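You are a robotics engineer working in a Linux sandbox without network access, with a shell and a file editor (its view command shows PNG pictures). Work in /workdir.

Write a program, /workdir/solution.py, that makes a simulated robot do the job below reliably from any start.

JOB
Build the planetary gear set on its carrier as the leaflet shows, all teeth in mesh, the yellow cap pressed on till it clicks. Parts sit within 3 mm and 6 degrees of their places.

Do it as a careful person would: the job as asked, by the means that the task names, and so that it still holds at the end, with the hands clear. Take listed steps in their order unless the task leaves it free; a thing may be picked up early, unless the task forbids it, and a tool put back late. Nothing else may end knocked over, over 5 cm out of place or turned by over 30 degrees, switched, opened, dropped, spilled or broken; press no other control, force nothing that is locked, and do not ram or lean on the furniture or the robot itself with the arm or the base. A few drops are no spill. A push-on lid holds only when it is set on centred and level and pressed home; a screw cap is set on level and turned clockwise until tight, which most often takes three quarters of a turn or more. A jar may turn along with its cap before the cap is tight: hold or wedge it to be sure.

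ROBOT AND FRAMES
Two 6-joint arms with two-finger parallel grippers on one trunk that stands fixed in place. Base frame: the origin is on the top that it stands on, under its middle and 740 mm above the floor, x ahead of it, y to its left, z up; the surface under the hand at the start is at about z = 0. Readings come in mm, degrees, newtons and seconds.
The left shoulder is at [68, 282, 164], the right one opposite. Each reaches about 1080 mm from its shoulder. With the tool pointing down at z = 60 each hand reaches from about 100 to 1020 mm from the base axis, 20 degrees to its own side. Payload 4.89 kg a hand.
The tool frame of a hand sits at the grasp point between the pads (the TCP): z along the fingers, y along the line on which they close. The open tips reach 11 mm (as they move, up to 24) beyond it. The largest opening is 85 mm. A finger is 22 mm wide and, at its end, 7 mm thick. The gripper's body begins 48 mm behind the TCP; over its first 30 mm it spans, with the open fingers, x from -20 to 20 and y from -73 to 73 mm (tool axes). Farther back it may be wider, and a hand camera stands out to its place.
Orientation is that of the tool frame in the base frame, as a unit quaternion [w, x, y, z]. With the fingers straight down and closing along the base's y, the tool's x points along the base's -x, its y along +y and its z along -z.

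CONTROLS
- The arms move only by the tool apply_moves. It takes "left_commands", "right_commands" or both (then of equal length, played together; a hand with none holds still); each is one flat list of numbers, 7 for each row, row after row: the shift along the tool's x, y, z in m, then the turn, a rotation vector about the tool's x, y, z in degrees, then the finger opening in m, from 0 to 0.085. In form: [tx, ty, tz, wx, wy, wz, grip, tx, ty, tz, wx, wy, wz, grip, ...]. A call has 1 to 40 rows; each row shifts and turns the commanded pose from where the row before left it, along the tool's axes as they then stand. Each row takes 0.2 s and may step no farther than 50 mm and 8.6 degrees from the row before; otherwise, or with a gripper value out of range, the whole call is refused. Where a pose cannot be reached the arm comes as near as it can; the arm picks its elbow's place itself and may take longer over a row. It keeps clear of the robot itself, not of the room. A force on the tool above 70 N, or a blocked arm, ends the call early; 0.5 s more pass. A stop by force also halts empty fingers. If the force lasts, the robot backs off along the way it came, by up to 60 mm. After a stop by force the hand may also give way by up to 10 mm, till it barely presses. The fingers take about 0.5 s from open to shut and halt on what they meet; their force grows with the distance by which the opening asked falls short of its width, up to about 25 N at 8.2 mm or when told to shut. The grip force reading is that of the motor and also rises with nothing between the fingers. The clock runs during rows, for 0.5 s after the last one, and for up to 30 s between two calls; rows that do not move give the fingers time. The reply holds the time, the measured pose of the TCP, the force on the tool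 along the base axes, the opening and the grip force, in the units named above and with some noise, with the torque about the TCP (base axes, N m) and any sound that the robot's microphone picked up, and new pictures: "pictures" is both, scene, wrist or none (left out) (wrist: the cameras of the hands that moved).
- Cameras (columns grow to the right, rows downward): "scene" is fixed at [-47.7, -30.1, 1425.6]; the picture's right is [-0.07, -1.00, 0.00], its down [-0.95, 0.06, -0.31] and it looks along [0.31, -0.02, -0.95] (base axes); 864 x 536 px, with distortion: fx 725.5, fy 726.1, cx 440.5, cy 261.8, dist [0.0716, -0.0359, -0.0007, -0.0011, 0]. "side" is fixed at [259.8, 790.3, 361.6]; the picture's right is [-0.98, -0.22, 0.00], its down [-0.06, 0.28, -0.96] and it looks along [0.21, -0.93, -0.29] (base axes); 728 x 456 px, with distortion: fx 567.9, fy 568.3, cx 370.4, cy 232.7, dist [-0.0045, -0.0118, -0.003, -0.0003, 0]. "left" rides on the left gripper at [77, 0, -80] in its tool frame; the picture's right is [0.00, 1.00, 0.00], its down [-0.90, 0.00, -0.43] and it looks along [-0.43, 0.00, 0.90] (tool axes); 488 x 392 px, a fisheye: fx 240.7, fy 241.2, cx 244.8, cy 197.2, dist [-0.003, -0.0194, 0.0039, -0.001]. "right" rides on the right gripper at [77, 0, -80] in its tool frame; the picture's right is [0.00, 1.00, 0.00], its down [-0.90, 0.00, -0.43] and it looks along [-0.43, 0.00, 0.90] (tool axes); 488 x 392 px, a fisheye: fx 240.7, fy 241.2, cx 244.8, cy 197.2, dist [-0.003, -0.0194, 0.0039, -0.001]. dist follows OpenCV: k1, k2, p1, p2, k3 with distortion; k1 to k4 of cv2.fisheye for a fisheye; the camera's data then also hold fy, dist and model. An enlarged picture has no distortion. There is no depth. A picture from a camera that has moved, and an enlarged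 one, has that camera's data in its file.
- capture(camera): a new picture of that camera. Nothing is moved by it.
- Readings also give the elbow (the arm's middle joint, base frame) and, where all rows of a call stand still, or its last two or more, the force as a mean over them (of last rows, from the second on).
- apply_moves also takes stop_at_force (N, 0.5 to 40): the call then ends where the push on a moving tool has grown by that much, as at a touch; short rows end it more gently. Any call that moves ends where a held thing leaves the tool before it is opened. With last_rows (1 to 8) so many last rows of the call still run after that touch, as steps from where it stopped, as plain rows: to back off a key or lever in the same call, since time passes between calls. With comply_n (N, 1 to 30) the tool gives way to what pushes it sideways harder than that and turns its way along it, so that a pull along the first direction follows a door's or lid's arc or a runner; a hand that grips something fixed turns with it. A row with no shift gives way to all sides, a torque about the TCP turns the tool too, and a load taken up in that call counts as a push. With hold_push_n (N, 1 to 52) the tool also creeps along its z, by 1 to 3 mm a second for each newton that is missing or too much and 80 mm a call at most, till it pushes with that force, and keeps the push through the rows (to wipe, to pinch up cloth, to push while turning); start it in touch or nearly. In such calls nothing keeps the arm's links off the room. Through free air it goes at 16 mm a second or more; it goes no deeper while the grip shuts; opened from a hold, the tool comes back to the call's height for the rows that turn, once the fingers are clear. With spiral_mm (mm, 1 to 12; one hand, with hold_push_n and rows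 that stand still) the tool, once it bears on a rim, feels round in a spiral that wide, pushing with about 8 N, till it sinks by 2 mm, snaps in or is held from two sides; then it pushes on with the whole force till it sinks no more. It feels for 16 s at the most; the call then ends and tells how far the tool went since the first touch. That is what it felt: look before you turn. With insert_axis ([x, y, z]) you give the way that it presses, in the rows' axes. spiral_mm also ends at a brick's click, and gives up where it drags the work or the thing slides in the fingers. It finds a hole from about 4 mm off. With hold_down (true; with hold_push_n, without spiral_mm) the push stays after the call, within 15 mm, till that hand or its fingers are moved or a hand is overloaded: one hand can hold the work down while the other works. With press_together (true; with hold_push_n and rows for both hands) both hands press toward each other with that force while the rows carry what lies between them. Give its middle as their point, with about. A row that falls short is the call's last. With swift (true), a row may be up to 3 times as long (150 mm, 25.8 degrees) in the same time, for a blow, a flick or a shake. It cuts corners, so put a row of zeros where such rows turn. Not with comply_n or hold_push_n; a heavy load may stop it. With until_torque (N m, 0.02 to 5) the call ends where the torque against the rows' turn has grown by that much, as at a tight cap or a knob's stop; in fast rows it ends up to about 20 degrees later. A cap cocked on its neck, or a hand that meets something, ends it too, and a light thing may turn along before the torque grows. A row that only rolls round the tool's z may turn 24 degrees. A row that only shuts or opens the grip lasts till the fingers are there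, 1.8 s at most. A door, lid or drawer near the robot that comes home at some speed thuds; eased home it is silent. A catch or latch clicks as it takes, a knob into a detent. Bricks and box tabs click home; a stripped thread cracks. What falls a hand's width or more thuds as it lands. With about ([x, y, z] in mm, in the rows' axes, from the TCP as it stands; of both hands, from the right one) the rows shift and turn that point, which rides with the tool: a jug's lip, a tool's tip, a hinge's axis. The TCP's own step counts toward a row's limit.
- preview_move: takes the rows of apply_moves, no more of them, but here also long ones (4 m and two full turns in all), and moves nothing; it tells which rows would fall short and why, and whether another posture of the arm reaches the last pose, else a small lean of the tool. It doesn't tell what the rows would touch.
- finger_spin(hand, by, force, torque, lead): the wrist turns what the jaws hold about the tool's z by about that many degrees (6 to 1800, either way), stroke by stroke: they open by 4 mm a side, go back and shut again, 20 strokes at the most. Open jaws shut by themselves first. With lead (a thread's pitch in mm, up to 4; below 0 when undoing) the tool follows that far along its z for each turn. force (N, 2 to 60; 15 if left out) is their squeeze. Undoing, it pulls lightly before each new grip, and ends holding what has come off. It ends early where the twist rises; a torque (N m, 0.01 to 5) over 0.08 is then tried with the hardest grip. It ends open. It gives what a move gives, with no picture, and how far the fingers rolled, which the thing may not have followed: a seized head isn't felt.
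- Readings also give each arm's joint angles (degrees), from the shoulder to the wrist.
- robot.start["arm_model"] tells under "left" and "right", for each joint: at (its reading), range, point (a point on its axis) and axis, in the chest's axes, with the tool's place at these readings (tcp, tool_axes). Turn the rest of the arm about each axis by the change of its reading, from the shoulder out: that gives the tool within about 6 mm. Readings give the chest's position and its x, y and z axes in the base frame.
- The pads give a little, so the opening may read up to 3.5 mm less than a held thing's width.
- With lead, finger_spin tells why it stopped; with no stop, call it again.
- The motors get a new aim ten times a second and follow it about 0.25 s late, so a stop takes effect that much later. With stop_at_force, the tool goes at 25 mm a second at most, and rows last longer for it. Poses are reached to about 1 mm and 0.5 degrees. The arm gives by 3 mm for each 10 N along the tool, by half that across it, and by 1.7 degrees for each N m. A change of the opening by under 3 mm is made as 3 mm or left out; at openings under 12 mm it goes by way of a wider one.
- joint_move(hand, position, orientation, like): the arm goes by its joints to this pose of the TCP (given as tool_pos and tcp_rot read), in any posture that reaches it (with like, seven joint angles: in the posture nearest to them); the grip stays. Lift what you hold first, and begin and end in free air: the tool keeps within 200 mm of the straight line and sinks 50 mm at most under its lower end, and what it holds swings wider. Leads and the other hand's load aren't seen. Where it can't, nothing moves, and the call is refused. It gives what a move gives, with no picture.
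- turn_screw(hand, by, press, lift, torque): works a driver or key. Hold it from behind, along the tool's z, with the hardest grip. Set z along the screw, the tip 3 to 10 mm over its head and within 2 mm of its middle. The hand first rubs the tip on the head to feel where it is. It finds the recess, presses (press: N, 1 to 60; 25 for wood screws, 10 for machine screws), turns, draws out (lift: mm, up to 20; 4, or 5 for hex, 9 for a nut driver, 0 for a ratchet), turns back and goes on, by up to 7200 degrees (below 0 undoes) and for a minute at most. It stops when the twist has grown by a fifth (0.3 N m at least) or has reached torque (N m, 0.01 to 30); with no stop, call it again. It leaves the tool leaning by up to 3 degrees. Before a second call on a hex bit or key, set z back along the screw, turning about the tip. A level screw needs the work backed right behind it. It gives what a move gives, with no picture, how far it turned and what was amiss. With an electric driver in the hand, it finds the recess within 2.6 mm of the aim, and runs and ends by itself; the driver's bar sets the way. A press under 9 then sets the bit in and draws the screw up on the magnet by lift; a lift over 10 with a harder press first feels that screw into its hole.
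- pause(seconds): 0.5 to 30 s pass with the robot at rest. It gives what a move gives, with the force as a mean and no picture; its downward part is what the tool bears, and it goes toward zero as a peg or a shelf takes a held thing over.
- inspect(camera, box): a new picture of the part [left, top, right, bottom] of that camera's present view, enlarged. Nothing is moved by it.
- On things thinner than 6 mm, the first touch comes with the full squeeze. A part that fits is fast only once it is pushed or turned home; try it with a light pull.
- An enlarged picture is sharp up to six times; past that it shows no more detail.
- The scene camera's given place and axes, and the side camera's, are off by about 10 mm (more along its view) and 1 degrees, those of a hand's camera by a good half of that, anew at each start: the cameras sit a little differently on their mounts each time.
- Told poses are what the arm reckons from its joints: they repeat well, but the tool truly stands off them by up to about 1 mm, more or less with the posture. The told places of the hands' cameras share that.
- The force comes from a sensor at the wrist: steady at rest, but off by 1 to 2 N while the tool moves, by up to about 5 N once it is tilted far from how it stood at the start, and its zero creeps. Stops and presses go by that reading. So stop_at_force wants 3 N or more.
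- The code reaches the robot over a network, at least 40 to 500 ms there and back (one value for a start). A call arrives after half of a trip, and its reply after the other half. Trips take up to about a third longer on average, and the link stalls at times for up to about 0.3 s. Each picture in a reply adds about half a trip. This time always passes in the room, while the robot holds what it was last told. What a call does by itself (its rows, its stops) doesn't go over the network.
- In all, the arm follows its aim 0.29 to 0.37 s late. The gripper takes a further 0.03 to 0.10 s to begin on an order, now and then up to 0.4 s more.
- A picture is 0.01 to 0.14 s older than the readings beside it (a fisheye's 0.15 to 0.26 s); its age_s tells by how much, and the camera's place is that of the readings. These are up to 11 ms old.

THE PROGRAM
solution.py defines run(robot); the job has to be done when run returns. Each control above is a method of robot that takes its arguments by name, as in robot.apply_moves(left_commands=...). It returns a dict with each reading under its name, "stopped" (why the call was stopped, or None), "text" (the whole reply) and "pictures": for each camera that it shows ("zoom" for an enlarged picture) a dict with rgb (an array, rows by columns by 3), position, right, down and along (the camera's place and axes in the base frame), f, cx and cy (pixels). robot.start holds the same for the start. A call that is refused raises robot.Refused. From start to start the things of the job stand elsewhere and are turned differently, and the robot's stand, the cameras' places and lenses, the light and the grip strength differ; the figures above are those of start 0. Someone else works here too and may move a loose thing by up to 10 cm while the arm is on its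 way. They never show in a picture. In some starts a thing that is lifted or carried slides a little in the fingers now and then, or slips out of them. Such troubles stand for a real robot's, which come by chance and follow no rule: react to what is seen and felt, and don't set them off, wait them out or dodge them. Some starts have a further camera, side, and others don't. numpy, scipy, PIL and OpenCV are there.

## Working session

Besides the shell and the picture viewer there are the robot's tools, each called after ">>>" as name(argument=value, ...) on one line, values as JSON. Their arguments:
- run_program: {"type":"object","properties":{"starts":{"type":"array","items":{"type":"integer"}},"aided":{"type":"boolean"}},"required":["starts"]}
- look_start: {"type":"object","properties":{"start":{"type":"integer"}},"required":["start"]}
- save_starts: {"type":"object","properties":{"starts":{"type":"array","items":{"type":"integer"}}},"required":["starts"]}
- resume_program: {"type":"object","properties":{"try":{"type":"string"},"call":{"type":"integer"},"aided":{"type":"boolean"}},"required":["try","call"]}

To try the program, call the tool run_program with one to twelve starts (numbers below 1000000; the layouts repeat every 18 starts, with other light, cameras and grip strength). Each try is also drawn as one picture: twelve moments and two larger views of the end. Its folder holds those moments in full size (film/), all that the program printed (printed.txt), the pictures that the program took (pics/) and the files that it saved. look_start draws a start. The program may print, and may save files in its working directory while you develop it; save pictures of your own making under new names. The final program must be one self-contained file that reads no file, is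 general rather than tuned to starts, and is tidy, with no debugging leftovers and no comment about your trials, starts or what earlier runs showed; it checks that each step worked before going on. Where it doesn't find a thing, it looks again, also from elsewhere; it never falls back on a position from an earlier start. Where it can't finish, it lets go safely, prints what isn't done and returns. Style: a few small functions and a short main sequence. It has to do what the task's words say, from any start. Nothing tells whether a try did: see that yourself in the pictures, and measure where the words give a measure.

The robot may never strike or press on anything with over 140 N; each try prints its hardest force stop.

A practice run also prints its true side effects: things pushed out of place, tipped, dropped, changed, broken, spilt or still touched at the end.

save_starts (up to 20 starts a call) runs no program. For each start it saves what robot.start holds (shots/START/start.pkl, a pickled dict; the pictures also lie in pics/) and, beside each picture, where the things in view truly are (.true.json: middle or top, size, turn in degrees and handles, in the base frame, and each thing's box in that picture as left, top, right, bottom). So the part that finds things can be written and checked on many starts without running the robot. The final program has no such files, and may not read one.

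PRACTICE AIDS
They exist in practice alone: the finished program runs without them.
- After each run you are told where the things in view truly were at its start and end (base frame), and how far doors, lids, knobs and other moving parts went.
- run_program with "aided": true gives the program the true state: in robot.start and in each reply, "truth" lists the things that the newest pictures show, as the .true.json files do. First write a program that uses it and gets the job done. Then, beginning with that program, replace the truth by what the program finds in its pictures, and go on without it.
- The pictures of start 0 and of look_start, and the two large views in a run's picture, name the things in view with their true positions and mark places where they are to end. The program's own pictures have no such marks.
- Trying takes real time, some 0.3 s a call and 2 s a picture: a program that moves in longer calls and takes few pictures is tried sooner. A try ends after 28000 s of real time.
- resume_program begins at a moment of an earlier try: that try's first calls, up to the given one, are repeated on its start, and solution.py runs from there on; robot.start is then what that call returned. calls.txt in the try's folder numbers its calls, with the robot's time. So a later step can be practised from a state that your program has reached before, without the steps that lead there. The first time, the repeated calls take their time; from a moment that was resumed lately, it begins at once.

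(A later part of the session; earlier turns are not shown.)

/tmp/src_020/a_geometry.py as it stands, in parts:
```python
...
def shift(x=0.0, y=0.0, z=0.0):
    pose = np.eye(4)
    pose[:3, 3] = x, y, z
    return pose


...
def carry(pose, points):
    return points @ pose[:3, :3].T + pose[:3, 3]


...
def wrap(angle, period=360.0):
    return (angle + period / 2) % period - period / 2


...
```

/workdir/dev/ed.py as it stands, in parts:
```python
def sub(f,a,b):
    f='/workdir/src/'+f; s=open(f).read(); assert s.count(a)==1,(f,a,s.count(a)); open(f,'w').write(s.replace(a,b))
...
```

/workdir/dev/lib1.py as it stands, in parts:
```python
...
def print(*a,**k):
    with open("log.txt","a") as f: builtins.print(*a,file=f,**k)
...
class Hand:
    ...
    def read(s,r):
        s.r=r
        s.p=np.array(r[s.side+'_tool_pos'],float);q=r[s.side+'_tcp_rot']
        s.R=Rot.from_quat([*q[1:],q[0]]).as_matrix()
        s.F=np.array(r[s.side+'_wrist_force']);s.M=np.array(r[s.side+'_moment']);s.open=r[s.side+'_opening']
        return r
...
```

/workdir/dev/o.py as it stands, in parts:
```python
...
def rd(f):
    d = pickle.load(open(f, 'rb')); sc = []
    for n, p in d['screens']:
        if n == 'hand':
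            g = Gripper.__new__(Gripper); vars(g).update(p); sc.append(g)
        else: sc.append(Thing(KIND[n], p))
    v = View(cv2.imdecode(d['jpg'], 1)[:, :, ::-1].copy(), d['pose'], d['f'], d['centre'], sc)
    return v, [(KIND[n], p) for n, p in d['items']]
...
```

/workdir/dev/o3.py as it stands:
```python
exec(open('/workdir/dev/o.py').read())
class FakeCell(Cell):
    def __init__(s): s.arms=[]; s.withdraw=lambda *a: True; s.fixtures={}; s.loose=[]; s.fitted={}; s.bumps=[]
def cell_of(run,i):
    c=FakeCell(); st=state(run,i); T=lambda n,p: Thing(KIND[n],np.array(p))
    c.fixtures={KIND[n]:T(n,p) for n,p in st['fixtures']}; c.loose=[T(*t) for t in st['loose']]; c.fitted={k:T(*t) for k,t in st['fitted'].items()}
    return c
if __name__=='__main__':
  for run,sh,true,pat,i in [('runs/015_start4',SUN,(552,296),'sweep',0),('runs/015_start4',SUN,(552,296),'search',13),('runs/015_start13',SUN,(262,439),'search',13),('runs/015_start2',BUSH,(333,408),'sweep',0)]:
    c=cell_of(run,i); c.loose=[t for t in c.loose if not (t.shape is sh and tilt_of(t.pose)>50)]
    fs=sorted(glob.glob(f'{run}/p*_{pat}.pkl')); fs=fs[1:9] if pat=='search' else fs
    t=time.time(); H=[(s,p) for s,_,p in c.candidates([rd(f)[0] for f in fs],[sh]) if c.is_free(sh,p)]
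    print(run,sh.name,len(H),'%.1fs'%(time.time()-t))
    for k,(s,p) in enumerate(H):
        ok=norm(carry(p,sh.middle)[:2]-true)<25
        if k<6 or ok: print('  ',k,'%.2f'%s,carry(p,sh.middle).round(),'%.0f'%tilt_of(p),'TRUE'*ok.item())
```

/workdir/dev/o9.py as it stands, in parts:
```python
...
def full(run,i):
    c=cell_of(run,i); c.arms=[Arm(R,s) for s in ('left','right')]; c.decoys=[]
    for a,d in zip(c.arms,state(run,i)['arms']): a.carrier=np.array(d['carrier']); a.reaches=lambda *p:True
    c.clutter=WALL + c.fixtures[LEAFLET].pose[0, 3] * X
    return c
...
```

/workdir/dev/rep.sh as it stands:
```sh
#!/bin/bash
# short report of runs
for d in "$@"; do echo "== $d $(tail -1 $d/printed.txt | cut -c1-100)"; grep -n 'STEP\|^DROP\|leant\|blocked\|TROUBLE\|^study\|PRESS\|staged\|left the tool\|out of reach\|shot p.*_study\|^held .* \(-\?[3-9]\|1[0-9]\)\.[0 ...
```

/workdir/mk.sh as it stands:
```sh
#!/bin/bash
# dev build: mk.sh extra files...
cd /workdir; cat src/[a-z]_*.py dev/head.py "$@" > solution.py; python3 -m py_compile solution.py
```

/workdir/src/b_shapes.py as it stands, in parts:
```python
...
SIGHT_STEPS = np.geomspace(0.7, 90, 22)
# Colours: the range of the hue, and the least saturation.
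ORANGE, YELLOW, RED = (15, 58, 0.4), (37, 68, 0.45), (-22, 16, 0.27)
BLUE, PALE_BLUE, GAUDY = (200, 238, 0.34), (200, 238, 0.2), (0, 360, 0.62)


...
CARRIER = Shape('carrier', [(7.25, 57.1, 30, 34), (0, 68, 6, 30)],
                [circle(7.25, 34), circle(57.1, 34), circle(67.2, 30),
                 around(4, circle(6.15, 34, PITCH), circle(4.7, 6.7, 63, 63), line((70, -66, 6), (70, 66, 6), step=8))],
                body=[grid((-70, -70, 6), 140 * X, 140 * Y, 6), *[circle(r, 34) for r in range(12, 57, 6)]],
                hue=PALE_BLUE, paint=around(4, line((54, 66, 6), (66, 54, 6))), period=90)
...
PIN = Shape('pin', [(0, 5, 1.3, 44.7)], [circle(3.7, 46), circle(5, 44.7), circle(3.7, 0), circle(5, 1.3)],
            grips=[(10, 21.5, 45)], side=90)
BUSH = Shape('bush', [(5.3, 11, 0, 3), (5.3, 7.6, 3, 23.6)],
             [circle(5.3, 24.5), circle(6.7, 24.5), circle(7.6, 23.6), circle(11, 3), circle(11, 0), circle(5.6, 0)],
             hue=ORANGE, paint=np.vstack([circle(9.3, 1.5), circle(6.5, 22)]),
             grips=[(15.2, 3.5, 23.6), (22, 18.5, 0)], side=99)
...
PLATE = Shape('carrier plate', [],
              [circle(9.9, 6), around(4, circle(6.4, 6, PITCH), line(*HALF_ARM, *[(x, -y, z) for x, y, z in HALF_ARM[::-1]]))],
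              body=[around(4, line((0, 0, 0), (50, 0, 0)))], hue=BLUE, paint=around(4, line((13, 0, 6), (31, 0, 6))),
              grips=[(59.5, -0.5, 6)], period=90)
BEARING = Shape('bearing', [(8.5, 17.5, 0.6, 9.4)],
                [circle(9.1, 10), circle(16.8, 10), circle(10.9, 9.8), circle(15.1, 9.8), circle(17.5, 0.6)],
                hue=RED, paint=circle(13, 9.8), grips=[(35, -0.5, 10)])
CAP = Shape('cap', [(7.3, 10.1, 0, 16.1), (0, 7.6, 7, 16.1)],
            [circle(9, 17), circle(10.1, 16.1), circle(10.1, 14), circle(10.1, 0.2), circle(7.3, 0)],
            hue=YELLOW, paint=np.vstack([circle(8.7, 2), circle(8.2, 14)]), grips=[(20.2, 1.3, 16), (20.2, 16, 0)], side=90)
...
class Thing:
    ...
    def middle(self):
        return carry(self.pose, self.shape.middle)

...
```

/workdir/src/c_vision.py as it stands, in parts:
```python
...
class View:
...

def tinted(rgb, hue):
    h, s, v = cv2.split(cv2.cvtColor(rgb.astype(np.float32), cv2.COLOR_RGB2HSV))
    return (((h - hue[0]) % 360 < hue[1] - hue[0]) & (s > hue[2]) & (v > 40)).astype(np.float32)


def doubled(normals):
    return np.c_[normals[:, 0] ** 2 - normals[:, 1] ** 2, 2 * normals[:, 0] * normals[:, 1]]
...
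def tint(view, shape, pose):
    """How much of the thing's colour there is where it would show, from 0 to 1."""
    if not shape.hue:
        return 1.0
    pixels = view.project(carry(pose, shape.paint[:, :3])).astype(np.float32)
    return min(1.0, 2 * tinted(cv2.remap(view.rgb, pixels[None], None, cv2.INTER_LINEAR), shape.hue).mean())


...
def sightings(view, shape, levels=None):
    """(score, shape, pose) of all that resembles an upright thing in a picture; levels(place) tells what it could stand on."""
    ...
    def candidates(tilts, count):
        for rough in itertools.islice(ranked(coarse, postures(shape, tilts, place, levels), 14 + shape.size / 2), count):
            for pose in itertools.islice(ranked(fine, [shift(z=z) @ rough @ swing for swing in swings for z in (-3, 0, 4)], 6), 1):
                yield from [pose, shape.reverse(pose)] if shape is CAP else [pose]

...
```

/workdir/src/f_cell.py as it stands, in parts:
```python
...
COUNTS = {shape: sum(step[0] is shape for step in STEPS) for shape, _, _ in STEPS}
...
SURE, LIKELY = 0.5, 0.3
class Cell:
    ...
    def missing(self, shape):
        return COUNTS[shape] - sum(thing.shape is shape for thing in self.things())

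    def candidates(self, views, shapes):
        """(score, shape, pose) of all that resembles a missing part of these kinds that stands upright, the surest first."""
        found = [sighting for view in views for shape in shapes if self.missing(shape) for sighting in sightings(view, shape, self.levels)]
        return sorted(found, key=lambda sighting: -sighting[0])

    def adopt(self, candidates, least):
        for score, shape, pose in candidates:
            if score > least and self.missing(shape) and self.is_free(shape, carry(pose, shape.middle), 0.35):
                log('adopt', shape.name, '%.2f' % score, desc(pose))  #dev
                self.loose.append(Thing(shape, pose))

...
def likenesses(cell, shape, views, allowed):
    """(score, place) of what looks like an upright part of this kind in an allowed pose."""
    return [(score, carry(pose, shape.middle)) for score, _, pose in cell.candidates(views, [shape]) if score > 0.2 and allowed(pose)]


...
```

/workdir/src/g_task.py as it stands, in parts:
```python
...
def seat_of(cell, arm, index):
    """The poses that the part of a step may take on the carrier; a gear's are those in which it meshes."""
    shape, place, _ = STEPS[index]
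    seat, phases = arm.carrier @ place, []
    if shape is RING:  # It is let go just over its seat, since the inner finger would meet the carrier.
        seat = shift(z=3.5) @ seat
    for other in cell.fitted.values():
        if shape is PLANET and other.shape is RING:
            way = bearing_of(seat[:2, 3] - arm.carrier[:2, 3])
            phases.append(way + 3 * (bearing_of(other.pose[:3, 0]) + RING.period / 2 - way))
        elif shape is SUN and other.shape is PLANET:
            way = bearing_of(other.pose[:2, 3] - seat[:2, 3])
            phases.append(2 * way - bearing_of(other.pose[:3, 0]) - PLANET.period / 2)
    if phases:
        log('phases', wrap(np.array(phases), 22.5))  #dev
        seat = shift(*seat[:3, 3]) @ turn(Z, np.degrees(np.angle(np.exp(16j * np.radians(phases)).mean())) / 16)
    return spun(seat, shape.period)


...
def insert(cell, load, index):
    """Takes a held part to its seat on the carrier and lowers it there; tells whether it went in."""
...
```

```bash
cd /workdir && python3 - <<'EOF'
import sys; sys.path.insert(0,'/workdir/dev')
from ed import *
sub('g_task.py',"seat = shift(z=3.5) @ seat","seat = shift(z=4.5) @ seat")
sub('b_shapes.py',"""# Colours: the range of the hue, and the least saturation.
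ORANGE, YELLOW, RED = (15, 58, 0.4), (37, 68, 0.45), (-22, 16, 0.27)
BLUE, PALE_BLUE, GAUDY = (200, 238, 0.34), (200, 238, 0.2), (0, 360, 0.62)
""","""# Colours: the hue, how far it may be off, and the least saturation.
ORANGE, YELLOW, RED = (33, 22, 0.4), (53, 16, 0.45), (-3, 19, 0.27)
BLUE, PALE_BLUE, GAUDY = (219, 19, 0.34), (219, 19, 0.2), (0, 999, 0.62)
""")
sub('c_vision.py',"""def tinted(rgb, hue):
    h, s, v = cv2.split(cv2.cvtColor(rgb.astype(np.float32), cv2.COLOR_RGB2HSV))
    return (((h - hue[0]) % 360 < hue[1] - hue[0]) & (s > hue[2]) & (v > 40)).astype(np.float32)
""","""def tinted(rgb, hue):
    \"\"\"How well each pixel matches a colour: 1 at its very hue, half of that at the end of its range, 0 beyond.\"\"\"
    h, s, v = cv2.split(cv2.cvtColor(rgb.astype(np.float32), cv2.COLOR_RGB2HSV))
    off = abs(wrap(h - hue[0])) / hue[1]
    return ((off < 1) & (s > hue[2]) & (v > 40)) * (1 - off ** 2 / 2)
""")
sub('c_vision.py',"""    return min(1.0, 2 * tinted(cv2.remap(view.rgb, pixels[None], None, cv2.INTER_LINEAR), shape.hue).mean())
""","""    matches = tinted(cv2.remap(view.rgb, pixels[None], None, cv2.INTER_LINEAR), shape.hue)
    return matches.sum() / max(np.count_nonzero(matches), len(pixels) / 2)
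""")
EOF
cat > dev/r4.py <<'EOF'
exec(open('/workdir/dev/o3.py').read().split("if __name__")[0])
runs=sorted(r for r in glob.glob('runs/0*_start*') if glob.glob(r+'/p*_sweep.pkl') and os.path.exists(r+'/state_00.txt'))
seen=set()
for run in runs[::-1]:
    n=run.split('start')[1]
    if n in seen: continue
    seen.add(n)
    c=cell_of(run,0); old=c.loose; c.loose=[]; c.clutter=np.zeros((1,3))
    views=[rd(f)[0] for f in sorted(glob.glob(run+'/p*_sweep.pkl'))]
    C=c.candidates(views,[BUSH,CAP])
    print(run[5:],end=' ')
    for t in old:
        if t.shape in (BUSH,CAP):
            S={sh:max([0]+[s for s,h,p in C if h is sh and norm((carry(p,h.middle)-t.middle)[:2])<15]) for sh in (BUSH,CAP)}
            print(t.shape.name[0],'%.2f/%.2f'%(S[BUSH],S[CAP]),end=' ')
    print()
    for sh,pat in ((BUSH,'bush'),(CAP,'cap'),(PLATE,'carrier_plate'),(BEARING,'bearing')):
        T=[tint(v,*it[0]) for v,it in (rd(f) for f in glob.glob(f'{run}/p*_{pat}.pkl'))]
        print('     ',pat[:5],np.round(sorted(T)[:4],2),end='')
    print('  carrier',np.round(sorted(tint(v,CARRIER,c.fixtures[CARRIER].pose) for v in views)[-2:],2))
EOF
python3 dev/r4.py 2>&1 | cut -c1-170
```

```text
022_start46 c 0.71/0.87 b 0.87/0.62 b 0.86/0.00 b 0.83/0.44 b 0.82/0.45 
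      bush [0.91 0.92 0.97 0.98]      cap []      carri []      beari []  carrier [0.99 0.99]
022_start44 c 0.49/0.98 b 0.85/0.64 b 0.80/0.16 b 0.81/0.61 b 0.61/0.15 
      bush [0.78 0.92 0.98 0.98]      cap [0.93 0.94]      carri [0.99 1.  ]      beari [0.92 0.94]  carrier [0.98 0.99]
022_start43 c 0.34/0.88 b 0.84/0.68 b 0.85/0.42 b 0.81/0.51 b 0.53/0.45 
      bush [0.45 0.87 0.97 0.97]      cap [0.97 1.  ]      carri [0.99 0.99]      beari [0.92 0.93]  carrier [0.96 0.96]
022_start40 c 0.52/0.89 b 0.87/0.18 b 0.86/0.21 b 0.83/0.13 b 0.84/0.07 
      bush [0.89 0.9  0.94 0.98]      cap []      carri []      beari []  carrier [0.99 1.  ]
022_start39 b 0.90/0.02 c 0.84/0.62 b 0.73/0.75 b 0.79/0.00 b 0.43/0.84 
      bush [0.71 0.71 0.82 0.82]      cap []      carri []      beari []  carrier [0.98 0.99]
021_start38 c 0.61/0.93 b 0.87/0.00 b 0.86/0.29 b 0.84/0.37 b 0.24/0.04 
      bush [0.83 0.86 0.9  0.93]      cap [0.88 0.99]      carri [0.99 1.  ]      beari [0.92 0.93 0.94 0.95]  carrier [0.98 0.98]
021_start31 c 0.60/0.84 b 0.86/0.08 b 0.82/0.56 b 0.80/0.58 b 0.82/0.42 
      bush [0.86 0.89 0.98 0.98]      cap [0.82 0.95]      carri [0.99 1.  ]      beari [0.92 0.92]  carrier [0.97 0.97]
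020_start4 c 0.30/0.89 b 0.87/0.55 b 0.84/0.00 b 0.79/0.18 b 0.70/0.25 
      bush [0.88 0.9  0.9  0.97]      cap [0.86 0.93]      carri [1. 1.]      beari [0.93 0.94]  carrier [0.99 0.99]
020_start15 c 0.59/0.93 b 0.88/0.46 b 0.87/0.74 b 0.80/0.57 b 0.39/0.00 
      bush [0.76 0.82 0.86 0.96]      cap [0.   0.   0.81 0.83]      carri [0.99 0.99]      beari [0.9  0.91]  carrier [0.95 0.95]
018_start2 c 0.51/0.94 b 0.86/0.26 b 0.83/0.57 b 0.73/0.70 b 0.28/0.10 
      bush []      cap []      carri []      beari []  carrier [0.98 0.98]
016_start16 c 0.49/0.91 b 0.85/0.37 b 0.85/0.23 b 0.86/0.00 b 0.79/0.00 
      bush [0.88 0.89 0.9  0.95]      cap [0.82 0.9 ]      carri [1. 1.]      beari [0.9  0.91 0.91]  carrier [0.99 0.99]
015_start9 b 0.86/0.62 c 0.50/0.89 b 0.85/0.19 b 0.81/0.31 b 0.86/0.00 
      bush [0.87 0.88 0.89 0.99]      cap [0.92 0.97]      carri [1. 1.]      beari [0.93 0.93]  carrier [0.99 0.99]
015_start19 c 0.43/0.89 b 0.75/0.78 b 0.71/0.54 b 0.81/0.06 b 0.69/0.22 
      bush [0.   0.84 0.87 0.9 ]      cap [0.89 0.96]      carri [1. 1.]      beari [0.93 0.94]  carrier [0.99 0.99]
015_start13 c 0.56/0.87 b 0.78/0.62 b 0.85/0.08 b 0.76/0.63 b 0.79/0.44 
      bush [0.   0.86 0.86 0.89]      cap []      carri []      beari []  carrier [0.99 1.  ]
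015_start0 c 0.23/0.91 b 0.86/0.57 b 0.84/0.10 b 0.85/0.53 b 0.86/0.48 
      bush [0.   0.85 0.86 0.87]      cap [0.93 0.99]      carri [1. 1.]      beari [0.92 0.92]  carrier [0.96 0.99]
014_start6 b 0.79/0.68 c 0.32/0.86 b 0.82/0.79 b 0.76/0.69 b 0.85/0.00 
      bush [0.85 0.88 0.9  0.94]      cap [0.93 0.98]      carri [0.99 1.  ]      beari [0.93 0.95]  carrier [1. 1.]
014_start5 b 0.85/0.62 b 0.87/0.59 c 0.50/0.85 b 0.74/0.57 b 0.84/0.16 
      bush [0.   0.89 0.9  0.91]      cap [0.91 1.  ]      carri [1. 1.]      beari [0.92 0.93]  carrier [0.98 0.98]
```

```bash
cd /workdir && python3 - <<'EOF'
import sys; sys.path.insert(0,'/workdir/dev')
from ed import *
sub('b_shapes.py',"(33, 22, 0.4), (53, 16, 0.45)","(32, 21, 0.4), (57, 18, 0.45)")
sub('c_vision.py',"1 at its very hue, half of that at the end of its range, 0 beyond.","1 near its hue, half of that at the end of its range, 0 beyond.")
sub('c_vision.py',"* (1 - off ** 2 / 2)","* np.minimum(1, 1.5 - off)")
EOF
python3 dev/r4.py 2>&1 | cut -c1-120 | awk 'NR%2==1{print; next} {gsub(/ +/," "); sub(/carri .*/,""); print "          ",$0}'
```

```text
022_start46 c 0.72/0.84 b 0.89/0.57 b 0.87/0.00 b 0.83/0.32 b 0.83/0.38 
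            bush [0.94 0.95 0.99 1. ] cap [] 
022_start44 c 0.44/0.98 b 0.88/0.66 b 0.82/0.08 b 0.81/0.57 b 0.61/0.10 
            bush [0.78 0.93 1. 1. ] cap [0.94 1. ] 
022_start43 c 0.30/0.94 b 0.85/0.59 b 0.86/0.36 b 0.82/0.42 b 0.55/0.46 
            bush [0.39 0.91 0.99 0.99] cap [0.98 1. ] 
022_start40 c 0.50/0.90 b 0.88/0.15 b 0.87/0.05 b 0.86/0.04 b 0.84/0.00 
            bush [0.91 0.94 0.98 1. ] cap [] 
022_start39 b 0.91/0.00 c 0.87/0.49 b 0.72/0.72 b 0.80/0.00 b 0.42/0.83 
            bush [0.68 0.77 0.82 0.83] cap [] 
021_start38 c 0.58/0.94 b 0.89/0.09 b 0.87/0.09 b 0.85/0.13 b 0.24/0.00 
            bush [0.82 0.88 0.93 0.96] cap [0.86 1. ] 
021_start31 c 0.60/0.85 b 0.87/0.00 b 0.85/0.38 b 0.84/0.42 b 0.83/0.33 
            bush [0.89 0.91 1. 1. ] cap [0.76 0.99] 
020_start4 c 0.27/0.93 b 0.88/0.33 b 0.85/0.00 b 0.82/0.11 b 0.71/0.21 
            bush [0.9 0.93 0.93 0.99] cap [0.83 0.94] 
020_start15 c 0.56/0.95 b 0.88/0.39 b 0.88/0.75 b 0.81/0.46 b 0.39/0.00 
            bush [0.77 0.84 0.89 0.98] cap [0. 0. 0.76 0.76] 
018_start2 c 0.46/0.95 b 0.87/0.20 b 0.85/0.54 b 0.75/0.68 b 0.28/0.03 
            bush [] cap [] 
016_start16 c 0.46/0.91 b 0.88/0.30 b 0.86/0.09 b 0.87/0.00 b 0.80/0.00 
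            bush [0.9 0.93 0.93 1. ] cap [0.76 0.88] 
015_start9 b 0.89/0.53 c 0.46/0.90 b 0.85/0.14 b 0.83/0.11 b 0.87/0.00 
            bush [0.89 0.91 0.93 1. ] cap [0.92 1. ] 
015_start19 c 0.39/0.89 b 0.76/0.82 b 0.73/0.42 b 0.82/0.00 b 0.70/0.05 
            bush [0. 0.87 0.89 0.94] cap [0.88 0.99] 
015_start13 c 0.54/0.87 b 0.80/0.52 b 0.86/0.00 b 0.79/0.58 b 0.81/0.29 
            bush [0. 0.89 0.91 0.94] cap [] 
015_start0 c 0.22/0.95 b 0.87/0.40 b 0.84/0.08 b 0.86/0.42 b 0.86/0.24 
            bush [0. 0.87 0.87 0.9 ] cap [0.93 1. ] 
014_start6 b 0.81/0.62 c 0.28/0.90 b 0.83/0.75 b 0.77/0.59 b 0.86/0.00 
            bush [0.86 0.91 0.92 0.99] cap [0.93 1. ] 
014_start5 b 0.86/0.60 b 0.87/0.36 c 0.49/0.84 b 0.77/0.50 b 0.84/0.11 
            bush [0. 0.92 0.92 0.94] cap [0.92 1. ] 
```

```bash
cd /workdir && python3 - <<'EOF'
import sys; sys.path.insert(0,'/workdir/dev')
from ed import *
sub('b_shapes.py',"(32, 21, 0.4), (57, 18, 0.45)","(32, 22, 0.4), (54, 16, 0.45)")
sub('f_cell.py','''that stands upright, the surest first."""
        found = [sighting for view in views for shape in shapes if self.missing(shape) for sighting in sightings(view, shape, self.levels)]
        return sorted(found, key=lambda sighting: -sighting[0])
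''','''that stands upright, the clearest first."""
        def clearness(score, shape, pose):
            rivals = [other[0] for other in found if other[1] is not shape and norm((other[2] - pose)[:2, 3]) < 12]
            return score + min(0.15, score - max(rivals, default=0))

        found = [sighting for view in views for shape in shapes if self.missing(shape)
                 for sighting in sightings(view, shape, self.levels) if sighting[0] > 0.2]
        return sorted(found, key=lambda sighting: -clearness(*sighting))
''')
sub('f_cell.py',"for score, _, pose in cell.candidates(views, [shape]) if score > 0.2 and allowed(pose)]","for score, _, pose in cell.candidates(views, [shape]) if allowed(pose)]")
EOF
cat > dev/r5.py <<'EOF'
exec(open('/workdir/dev/o9.py').read().rsplit("if __name__",1)[0])
def log(*a): pass
runs=sys.argv[1:] or sorted(r for r in glob.glob('runs/0*_start*') if glob.glob(r+'/p*_sweep.pkl') and os.path.exists(r+'/state_00.txt'))
seen=set()
for run in runs[::-1]:
    n=run.split('start')[1]
    if n in seen: continue
    seen.add(n)
    c=full(run,0); old=c.loose; c.loose=[t for t in old if t.shape is PIN]
    views=[rd(f)[0] for f in sorted(glob.glob(run+'/p*_sweep.pkl'))]
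    t0=time.time(); C=c.candidates(views,COUNTS); c.adopt(C,SURE)
    diff=[(t.shape.name,t.middle.round().tolist()) for t in c.loose if not any(o.shape is t.shape and norm(o.middle-t.middle)<15 for o in old)]
    print(run[5:],len(C),'%.0fs'%(time.time()-t0),'new',diff,'missing',[s.name for s in COUNTS if c.missing(s)],'cap',[(round(float(s),2),carry(p,h.middle)[:2].round().tolist()) for s,h,p in C if h is CAP][:3],flush=True)
EOF
timeout 570 python3 dev/r5.py 2>&1 | cut -c1-220
```

```text
022_start46 1049 105s new [] missing [] cap [(0.94, [174.0, 382.0]), (0.62, [235.0, 88.0]), (0.46, [464.0, 333.0])]
022_start44 536 95s new [] missing ['sun gear'] cap [(0.98, [445.0, 178.0]), (0.77, [448.0, 179.0]), (0.69, [149.0, 254.0])]
022_start43 196 67s new [] missing [] cap [(0.94, [401.0, 351.0]), (0.92, [400.0, 349.0]), (0.7, [164.0, 313.0])]
022_start40 333 62s new [] missing ['sun gear'] cap [(0.93, [208.0, 175.0]), (0.86, [209.0, 177.0]), (0.25, [701.0, 150.0])]
022_start39 273 62s new [('bush', [492.0, 425.0, 12.0]), ('cap', [270.0, -6.0, 8.0])] missing ['sun gear'] cap [(0.85, [270.0, -6.0]), (0.84, [267.0, -7.0]), (0.77, [202.0, 257.0])]
021_start38 104 73s new [] missing ['bush', 'planet gear'] cap [(0.95, [294.0, 423.0]), (0.95, [293.0, 424.0]), (0.49, [675.0, 259.0])]
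021_start31 466 71s new [] missing [] cap [(0.88, [335.0, 233.0]), (0.62, [332.0, 235.0]), (0.54, [294.0, 98.0])]
```

```bash
cd /workdir && ./mk.sh && cp -r src /tmp/src_024
```

```text
(no output)
```

>>> run_program(starts=[39,40,46,47,48], aided=true)

```text
start 39: the program ran to its end; ended at 843 s after 481 calls; force stops 0; side effects: none; picture: runs/024_start39/film.png
truly, at the start (base frame, mm): planet pin middle [427.0, 446.0, 26.0], turned -90.0 degrees; flanged bush middle [202.0, 258.0, 12.0], turned -147.0 degrees; planet gear middle [251.0, 58.0, 11.0], turned -42.0 degrees; planet pin middle [427.0, 392.0, 26.0], turned -90.0 degrees; flanged bush middle [491.0, 425.0, 12.0], turned -47.0 degrees; planet gear middle [249.0, 138.0, 11.0], turned 161.0 degrees; planet pin middle [427.0, 338.0, 26.0], turned -90.0 degrees; flanged bush middle [546.0, 200.0, 12.0], turned 86.0 degrees; planet gear middle [412.0, -361.0, 11.0], turned -71.0 degrees; planet pin middle [427.0, 284.0, 26.0], turned -90.0 degrees; flanged bush middle [205.0, 392.0, 12.0], turned -77.0 degrees; planet gear middle [127.0, -60.0, 11.0], turned 176.0 degrees; ring gear middle [199.0, -257.0, 9.0], turned -85.0 degrees; sun gear middle [521.0, 507.0, 36.0], turned 142.0 degrees; carrier plate middle [472.0, -92.0, 13.0], turned -89.0 degrees; ball bearing middle [333.0, 316.0, 17.0], turned 147.0 degrees
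truly, at the end (base frame, mm): planet pin middle [385.0, 60.0, 46.0], turned -146.0 degrees; flanged bush middle [385.0, 140.0, 46.0], turned -146.0 degrees; planet gear middle [426.0, 100.0, 48.0], turned -11.0 degrees; planet pin middle [345.0, 100.0, 46.0], turned -134.0 degrees; flanged bush middle [385.0, 60.0, 46.0], turned -107.0 degrees; planet gear middle [386.0, 140.0, 48.0], turned 170.0 degrees; planet pin middle [385.0, 140.0, 46.0], turned -122.0 degrees; flanged bush middle [426.0, 100.0, 46.0], turned 71.0 degrees; planet gear middle [385.0, 60.0, 48.0], turned -10.0 degrees; planet pin middle [425.0, 100.0, 46.0], turned -104.0 degrees; flanged bush middle [346.0, 100.0, 46.0], turned -108.0 degrees; planet gear middle [346.0, 100.0, 48.0], turned 170.0 degrees; ring gear middle [385.0, 100.0, 39.0], turned -37.0 degrees; sun gear middle [385.0, 100.0, 60.0], turned 89.0 degrees; carrier plate middle [386.0, 100.0, 62.0], turned -90.0 degrees; ball bearing middle [385.0, 100.0, 70.0], turned 103.0 degrees
The gear set is built.

start 40: the program ran to its end; ended at 1014 s after 582 calls; force stops 0; side effects: none; picture: runs/024_start40/film.png
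truly, at the start (base frame, mm): planet pin middle [427.0, 346.0, 26.0], turned -90.0 degrees; flanged bush middle [300.0, 268.0, 24.0], turned 119.0 degrees; planet gear middle [253.0, -37.0, 11.0], turned -105.0 degrees; planet pin middle [427.0, 292.0, 26.0], turned -90.0 degrees; flanged bush middle [396.0, 137.0, 12.0], turned -99.0 degrees; planet gear middle [276.0, -155.0, 11.0], turned 134.0 degrees; planet pin middle [427.0, 238.0, 26.0], turned -90.0 degrees; flanged bush middle [250.0, 297.0, 12.0], turned 52.0 degrees; planet gear middle [147.0, 34.0, 11.0], turned -50.0 degrees; planet pin middle [427.0, 184.0, 26.0], turned -90.0 degrees; flanged bush middle [494.0, 49.0, 12.0], turned 143.0 degrees; planet gear middle [140.0, -216.0, 11.0], turned 162.0 degrees; ring gear middle [231.0, -369.0, 9.0], turned 104.0 degrees; sun gear middle [552.0, 297.0, 18.0], turned 108.0 degrees; carrier plate middle [470.0, -190.0, 13.0], turned -90.0 degrees; ball bearing middle [549.0, -14.0, 5.0], turned -86.0 degrees
truly, at the end (base frame, mm): planet pin middle [385.0, -40.0, 46.0], turned -139.0 degrees; flanged bush middle [346.0, 0.0, 46.0], turned 89.0 degrees; planet gear middle [425.0, 0.0, 48.0], turned -126.0 degrees; planet pin middle [345.0, 0.0, 46.0], turned -124.0 degrees; flanged bush middle [385.0, 40.0, 46.0], turned -114.0 degrees; planet gear middle [385.0, 40.0, 48.0], turned 146.0 degrees; planet pin middle [385.0, 40.0, 46.0], turned -119.0 degrees; flanged bush middle [385.0, -40.0, 46.0], turned 38.0 degrees; planet gear middle [346.0, 0.0, 48.0], turned -10.0 degrees; planet pin middle [425.0, 0.0, 46.0], turned -104.0 degrees; flanged bush middle [425.0, 0.0, 46.0], turned 112.0 degrees; planet gear middle [385.0, -40.0, 48.0],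 turned 147.0 degrees; ring gear middle [385.0, 0.0, 39.0], turned 120.0 degrees; sun gear middle [385.0, 0.0, 60.0], turned 0.0 degrees; carrier plate middle [385.0, 0.0, 62.0], turned -90.0 degrees; ball bearing middle [385.0, 0.0, 70.0], turned -86.0 degrees
The gear set is built.

start 46: the program ran to its end; ended at 965 s after 571 calls; force stops 0; side effects: none; picture: runs/024_start46/film.png
truly, at the start (base frame, mm): planet pin middle [377.0, 446.0, 26.0], turned -90.0 degrees; flanged bush middle [465.0, 331.0, 12.0], turned -22.0 degrees; planet gear middle [208.0, 164.0, 11.0], turned 113.0 degrees; planet pin middle [377.0, 392.0, 26.0], turned -90.0 degrees; flanged bush middle [464.0, 288.0, 12.0], turned -146.0 degrees; planet gear middle [121.0, -165.0, 11.0], turned 93.0 degrees; planet pin middle [377.0, 338.0, 26.0], turned -90.0 degrees; flanged bush middle [489.0, 200.0, 12.0], turned -109.0 degrees; planet gear middle [250.0, -83.0, 11.0], turned 107.0 degrees; planet pin middle [377.0, 284.0, 26.0], turned -90.0 degrees; flanged bush middle [237.0, 88.0, 12.0], turned 91.0 degrees; planet gear middle [104.0, -33.0, 11.0], turned -25.0 degrees; ring gear middle [380.0, -342.0, 14.0], turned -145.0 degrees; sun gear middle [479.0, 433.0, 36.0], turned -129.0 degrees; carrier plate middle [420.0, -90.0, 13.0], turned -90.0 degrees; ball bearing middle [130.0, 88.0, 5.0], turned 84.0 degrees
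truly, at the end (base frame, mm): planet pin middle [335.0, 60.0, 46.0], turned -148.0 degrees; flanged bush middle [335.0, 60.0, 46.0], turned -65.0 degrees; planet gear middle [374.0, 99.0, 48.0], turned 124.0 degrees; planet pin middle [295.0, 100.0, 46.0], turned -135.0 degrees; flanged bush middle [295.0, 100.0, 46.0], turned -179.0 degrees; planet gear middle [335.0, 59.0, 48.0], turned 79.0 degrees; planet pin middle [335.0, 140.0, 46.0], turned -121.0 degrees; flanged bush middle [335.0, 140.0, 46.0], turned -124.0 degrees; planet gear middle [335.0, 140.0, 48.0], turned 103.0 degrees; planet pin middle [375.0, 100.0, 46.0], turned -105.0 degrees; flanged bush middle [375.0, 100.0, 46.0], turned 62.0 degrees; planet gear middle [295.0, 100.0, 48.0], turned -56.0 degrees; ring gear middle [335.0, 100.0, 39.0], turned -120.0 degrees; sun gear middle [335.0, 100.0, 60.0], turned 179.0 degrees; carrier plate middle [335.0, 99.0, 62.0], turned -90.0 degrees; ball bearing middle [335.0, 100.0, 70.0], turned 114.0 degrees
The gear set is built.

start 47: the program ran to its end; ended at 811 s after 482 calls; force stops 0; side effects: none; picture: runs/024_start47/film.png
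truly, at the start (base frame, mm): planet pin middle [377.0, 346.0, 26.0], turned -90.0 degrees; flanged bush middle [344.0, 370.0, 24.0], turned -170.0 degrees; planet gear middle [152.0, 58.0, 11.0], turned -82.0 degrees; planet pin middle [377.0, 292.0, 26.0], turned -90.0 degrees; flanged bush middle [236.0, 10.0, 12.0], turned -63.0 degrees; planet gear middle [9.0, -221.0, 11.0], turned 158.0 degrees; planet pin middle [377.0, 238.0, 26.0], turned -90.0 degrees; flanged bush middle [508.0, 157.0, 12.0], turned -166.0 degrees; planet gear middle [168.0, 149.0, 11.0], turned 11.0 degrees; planet pin middle [377.0, 184.0, 26.0], turned -90.0 degrees; flanged bush middle [343.0, 100.0, 12.0], turned -159.0 degrees; planet gear middle [270.0, -232.0, 11.0], turned 60.0 degrees; ring gear middle [290.0, -404.0, 11.0], turned -127.0 degrees; sun gear middle [471.0, 211.0, 36.0], turned -4.0 degrees; carrier plate middle [421.0, -190.0, 13.0], turned -90.0 degrees; ball bearing middle [390.0, 485.0, 5.0], turned -68.0 degrees
truly, at the end (base frame, mm): planet pin middle [335.0, -40.0, 46.0], turned -135.0 degrees; flanged bush middle [335.0, -40.0, 46.0], turned 144.0 degrees; planet gear middle [375.0, 0.0, 48.0], turned -58.0 degrees; planet pin middle [295.0, 0.0, 46.0], turned -135.0 degrees; flanged bush middle [335.0, 40.0, 46.0], turned -93.0 degrees; planet gear middle [335.0, -40.0, 48.0], turned 99.0 degrees; planet pin middle [335.0, 40.0, 46.0], turned -121.0 degrees; flanged bush middle [295.0, 0.0, 46.0], turned 164.0 degrees; planet gear middle [335.0, 40.0, 48.0], turned 32.0 degrees; planet pin middle [375.0, 0.0, 46.0], turned -105.0 degrees; flanged bush middle [375.0, 0.0, 46.0], turned -158.0 degrees; planet gear middle [296.0, 0.0, 48.0],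 turned 78.0 degrees; ring gear middle [335.0, 0.0, 39.0], turned -46.0 degrees; sun gear middle [335.0, 0.0, 60.0], turned -44.0 degrees; carrier plate middle [335.0, 0.0, 62.0], turned -90.0 degrees; ball bearing middle [335.0, 0.0, 70.0], turned -129.0 degrees
The gear set is built.

start 48: the program ran to its end; ended at 1122 s after 635 calls; force stops 0; side effects: none; picture: runs/024_start48/film.png
truly, at the start (base frame, mm): planet pin middle [327.0, 346.0, 26.0], turned -90.0 degrees; flanged bush middle [224.0, 400.0, 12.0], turned 0.0 degrees; planet gear middle [105.0, 18.0, 11.0], turned -22.0 degrees; planet pin middle [327.0, 292.0, 26.0], turned -90.0 degrees; flanged bush middle [333.0, 124.0, 12.0], turned 94.0 degrees; planet gear middle [413.0, -95.0, 11.0], turned -90.0 degrees; planet pin middle [327.0, 238.0, 26.0], turned -90.0 degrees; flanged bush middle [406.0, -12.0, 12.0], turned 54.0 degrees; planet gear middle [112.0, -72.0, 11.0], turned -127.0 degrees; planet pin middle [327.0, 184.0, 26.0], turned -90.0 degrees; flanged bush middle [231.0, 294.0, 24.0], turned -96.0 degrees; planet gear middle [133.0, -197.0, 11.0], turned -13.0 degrees; ring gear middle [293.0, -370.0, 15.0], turned -51.0 degrees; sun gear middle [142.0, 221.0, 36.0], turned 86.0 degrees; carrier plate middle [370.0, -190.0, 13.0], turned -90.0 degrees; ball bearing middle [422.0, 92.0, 5.0], turned -161.0 degrees
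truly, at the end (base frame, mm): planet pin middle [286.0, -39.0, 46.0], turned -146.0 degrees; flanged bush middle [286.0, -40.0, 46.0], turned -68.0 degrees; planet gear middle [286.0, 41.0, 48.0], turned 13.0 degrees; planet pin middle [245.0, 1.0, 46.0], turned -124.0 degrees; flanged bush middle [286.0, 41.0, 46.0], turned 96.0 degrees; planet gear middle [325.0, 0.0, 48.0], turned -80.0 degrees; planet pin middle [286.0, 41.0, 46.0], turned -124.0 degrees; flanged bush middle [325.0, 0.0, 46.0], turned 70.0 degrees; planet gear middle [245.0, 1.0, 48.0], turned -145.0 degrees; planet pin middle [325.0, 0.0, 46.0], turned -101.0 degrees; flanged bush middle [245.0, 1.0, 46.0], turned -113.0 degrees; planet gear middle [287.0, -40.0, 48.0], turned -45.0 degrees; ring gear middle [284.0, 0.0, 39.0], turned 14.0 degrees; sun gear middle [285.0, 1.0, 60.0], turned 86.0 degrees; carrier plate middle [286.0, 1.0, 62.0], turned -90.0 degrees; ball bearing middle [285.0, 1.0, 70.0], turned -175.0 degrees
The gear set is built.
```

```bash
cd /workdir && dev/rep.sh runs/024_*; grep -c preview runs/024_*/log.txt
```

```text
== runs/024_start39 The gear set is built.
 s17 602:PRESS 25 1.2 True
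== runs/024_start40 The gear set is built.
 s 70:study sun gear [ 376.5 -387.6 12. ] 0.0 [ 410.1 -357.3 34.5] tilt 114.6 yaw -127.9 p009 [sun gear, [552, 297, 18], 109]
 s 76:study sun gear [546.3 287.8 12. ] 0.4 [518.5 293.8 29.7] tilt 109.1 yaw 17.0 p011 [sun gear, [552, 297, 18], 109]
 s13 503:PLAN sun gear [518.5 293.8 29.7] tilt 109.1 yaw 17.0 | left [572.2 302.7 31.7] tilt 23.3 yaw 7.3 staged
 s13 521:PLAN sun gear [513.2 126.1 29.7] tilt 109.0 yaw -40.0 | left [542.5 68.4 28.2] tilt 53.8 yaw -58.5 staged
 s13 525:T the sun gear is not where it was [530. 97.0 18.1]
 s13 561:study sun gear [506.6 101.7 11. ] 0.3 [507.3 123.2 29.4 ] tilt 109.2 yaw -66.1 p101 [sun gear, [526, 95, 18], 109]
 s13 566:study sun gear [526.6 121.6 11. ] 0.4 [507.4 123.1 28.7] tilt 109.1 yaw -66.2 p103 [sun gear, [526, 95, 18], 109]
 s13 571:study sun gear [534.6 73.7 11. ] 0.4 [507.4 123.2 30.2] tilt 109.2 yaw -66.2 p105 [sun gear, [526, 95, 18], 109]
 s13 575:PLAN sun gear [507.4 123.2 30.2] tilt 109.2 yaw -66.2 | right [538.4 65.7 29.6 ] tilt 56.5 yaw -52.1 staged
 s17 708:PRESS 25 0.7 True
== runs/024_start46 The gear set is built.
 s6 255:T the fingers did not get hold of the bush [464.2 287.3 11.5]
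 s6 289:study bush [514.6 209.4 11. ] 0.9 [511.6 205.6 -0.5] tilt 1.2 yaw -102.9 p060 
 s10 439:held 0.4 moved [-0.0 -0.7 3.1] turned [-0.9 -0.5 -1.2]
 s14 583: r t779 [410.2 -68. 135.3] open 0.0 26.2 SLIP row 4
 s14 584:T a hand was held up on its way [410.0 -68.2 115.4]
 s14 622:study carrier plate [420.3 -89.6 13. ] 0.9 [420.2 -92.1 9.4] tilt 1.3 yaw 3.7 p122 
 s14 640: r t860 [335. 100.1 93.4] open 16.3 25.0 SLIP row 7
 s14 641:T the carrier plate slipped out of the fingers [335.4 99.3 72.8]
 s17 713:PRESS 25 0.6 True
== runs/024_start47 The gear set is built.
 s17 605:PRESS 25 0.7 True
== runs/024_start48 The gear set is built.
 s8 325:T found no way to take the ring gear [289.5 -6.6 8.5 ]
 s8 358:study ring gear [289.5 -6.6 8.5 ] 0.0 p070 
 s8 365:study ring gear [227.3 384.9 11. ] 0.0 p072 
 s8 370:study ring gear [223.3 412.8 11. ] 0.0 p074 
 s8 385:study ring gear [ 293.8 -367.8 8.5 ] 0.7 [ 293.2 -368.6 6.7 ] tilt 5.1 yaw -51.2 p076 
 s12 553:T the fingers did not get hold of the planet gear [ 133.5 -196.0 11.5]
 s12 587:study planet gear [ 151.5 -105.7 11. ] 0.8 [131.7 -98.1 1.3] tilt 0.0 yaw -149.3 p118 
 s13 645:held 0.5 moved [-1.8 0.8 7.6 ] turned [0.4 1.9 2.4]
 s13 649:held 0.5 moved [ 2.7 0.5 -3.6 ] turned [0.2 5.2 2.0]
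 s17 782:PRESS 25 0.3 True
runs/024_start39/log.txt:0
runs/024_start40/log.txt:0
runs/024_start46/log.txt:7
runs/024_start47/log.txt:0
runs/024_start48/log.txt:19
```

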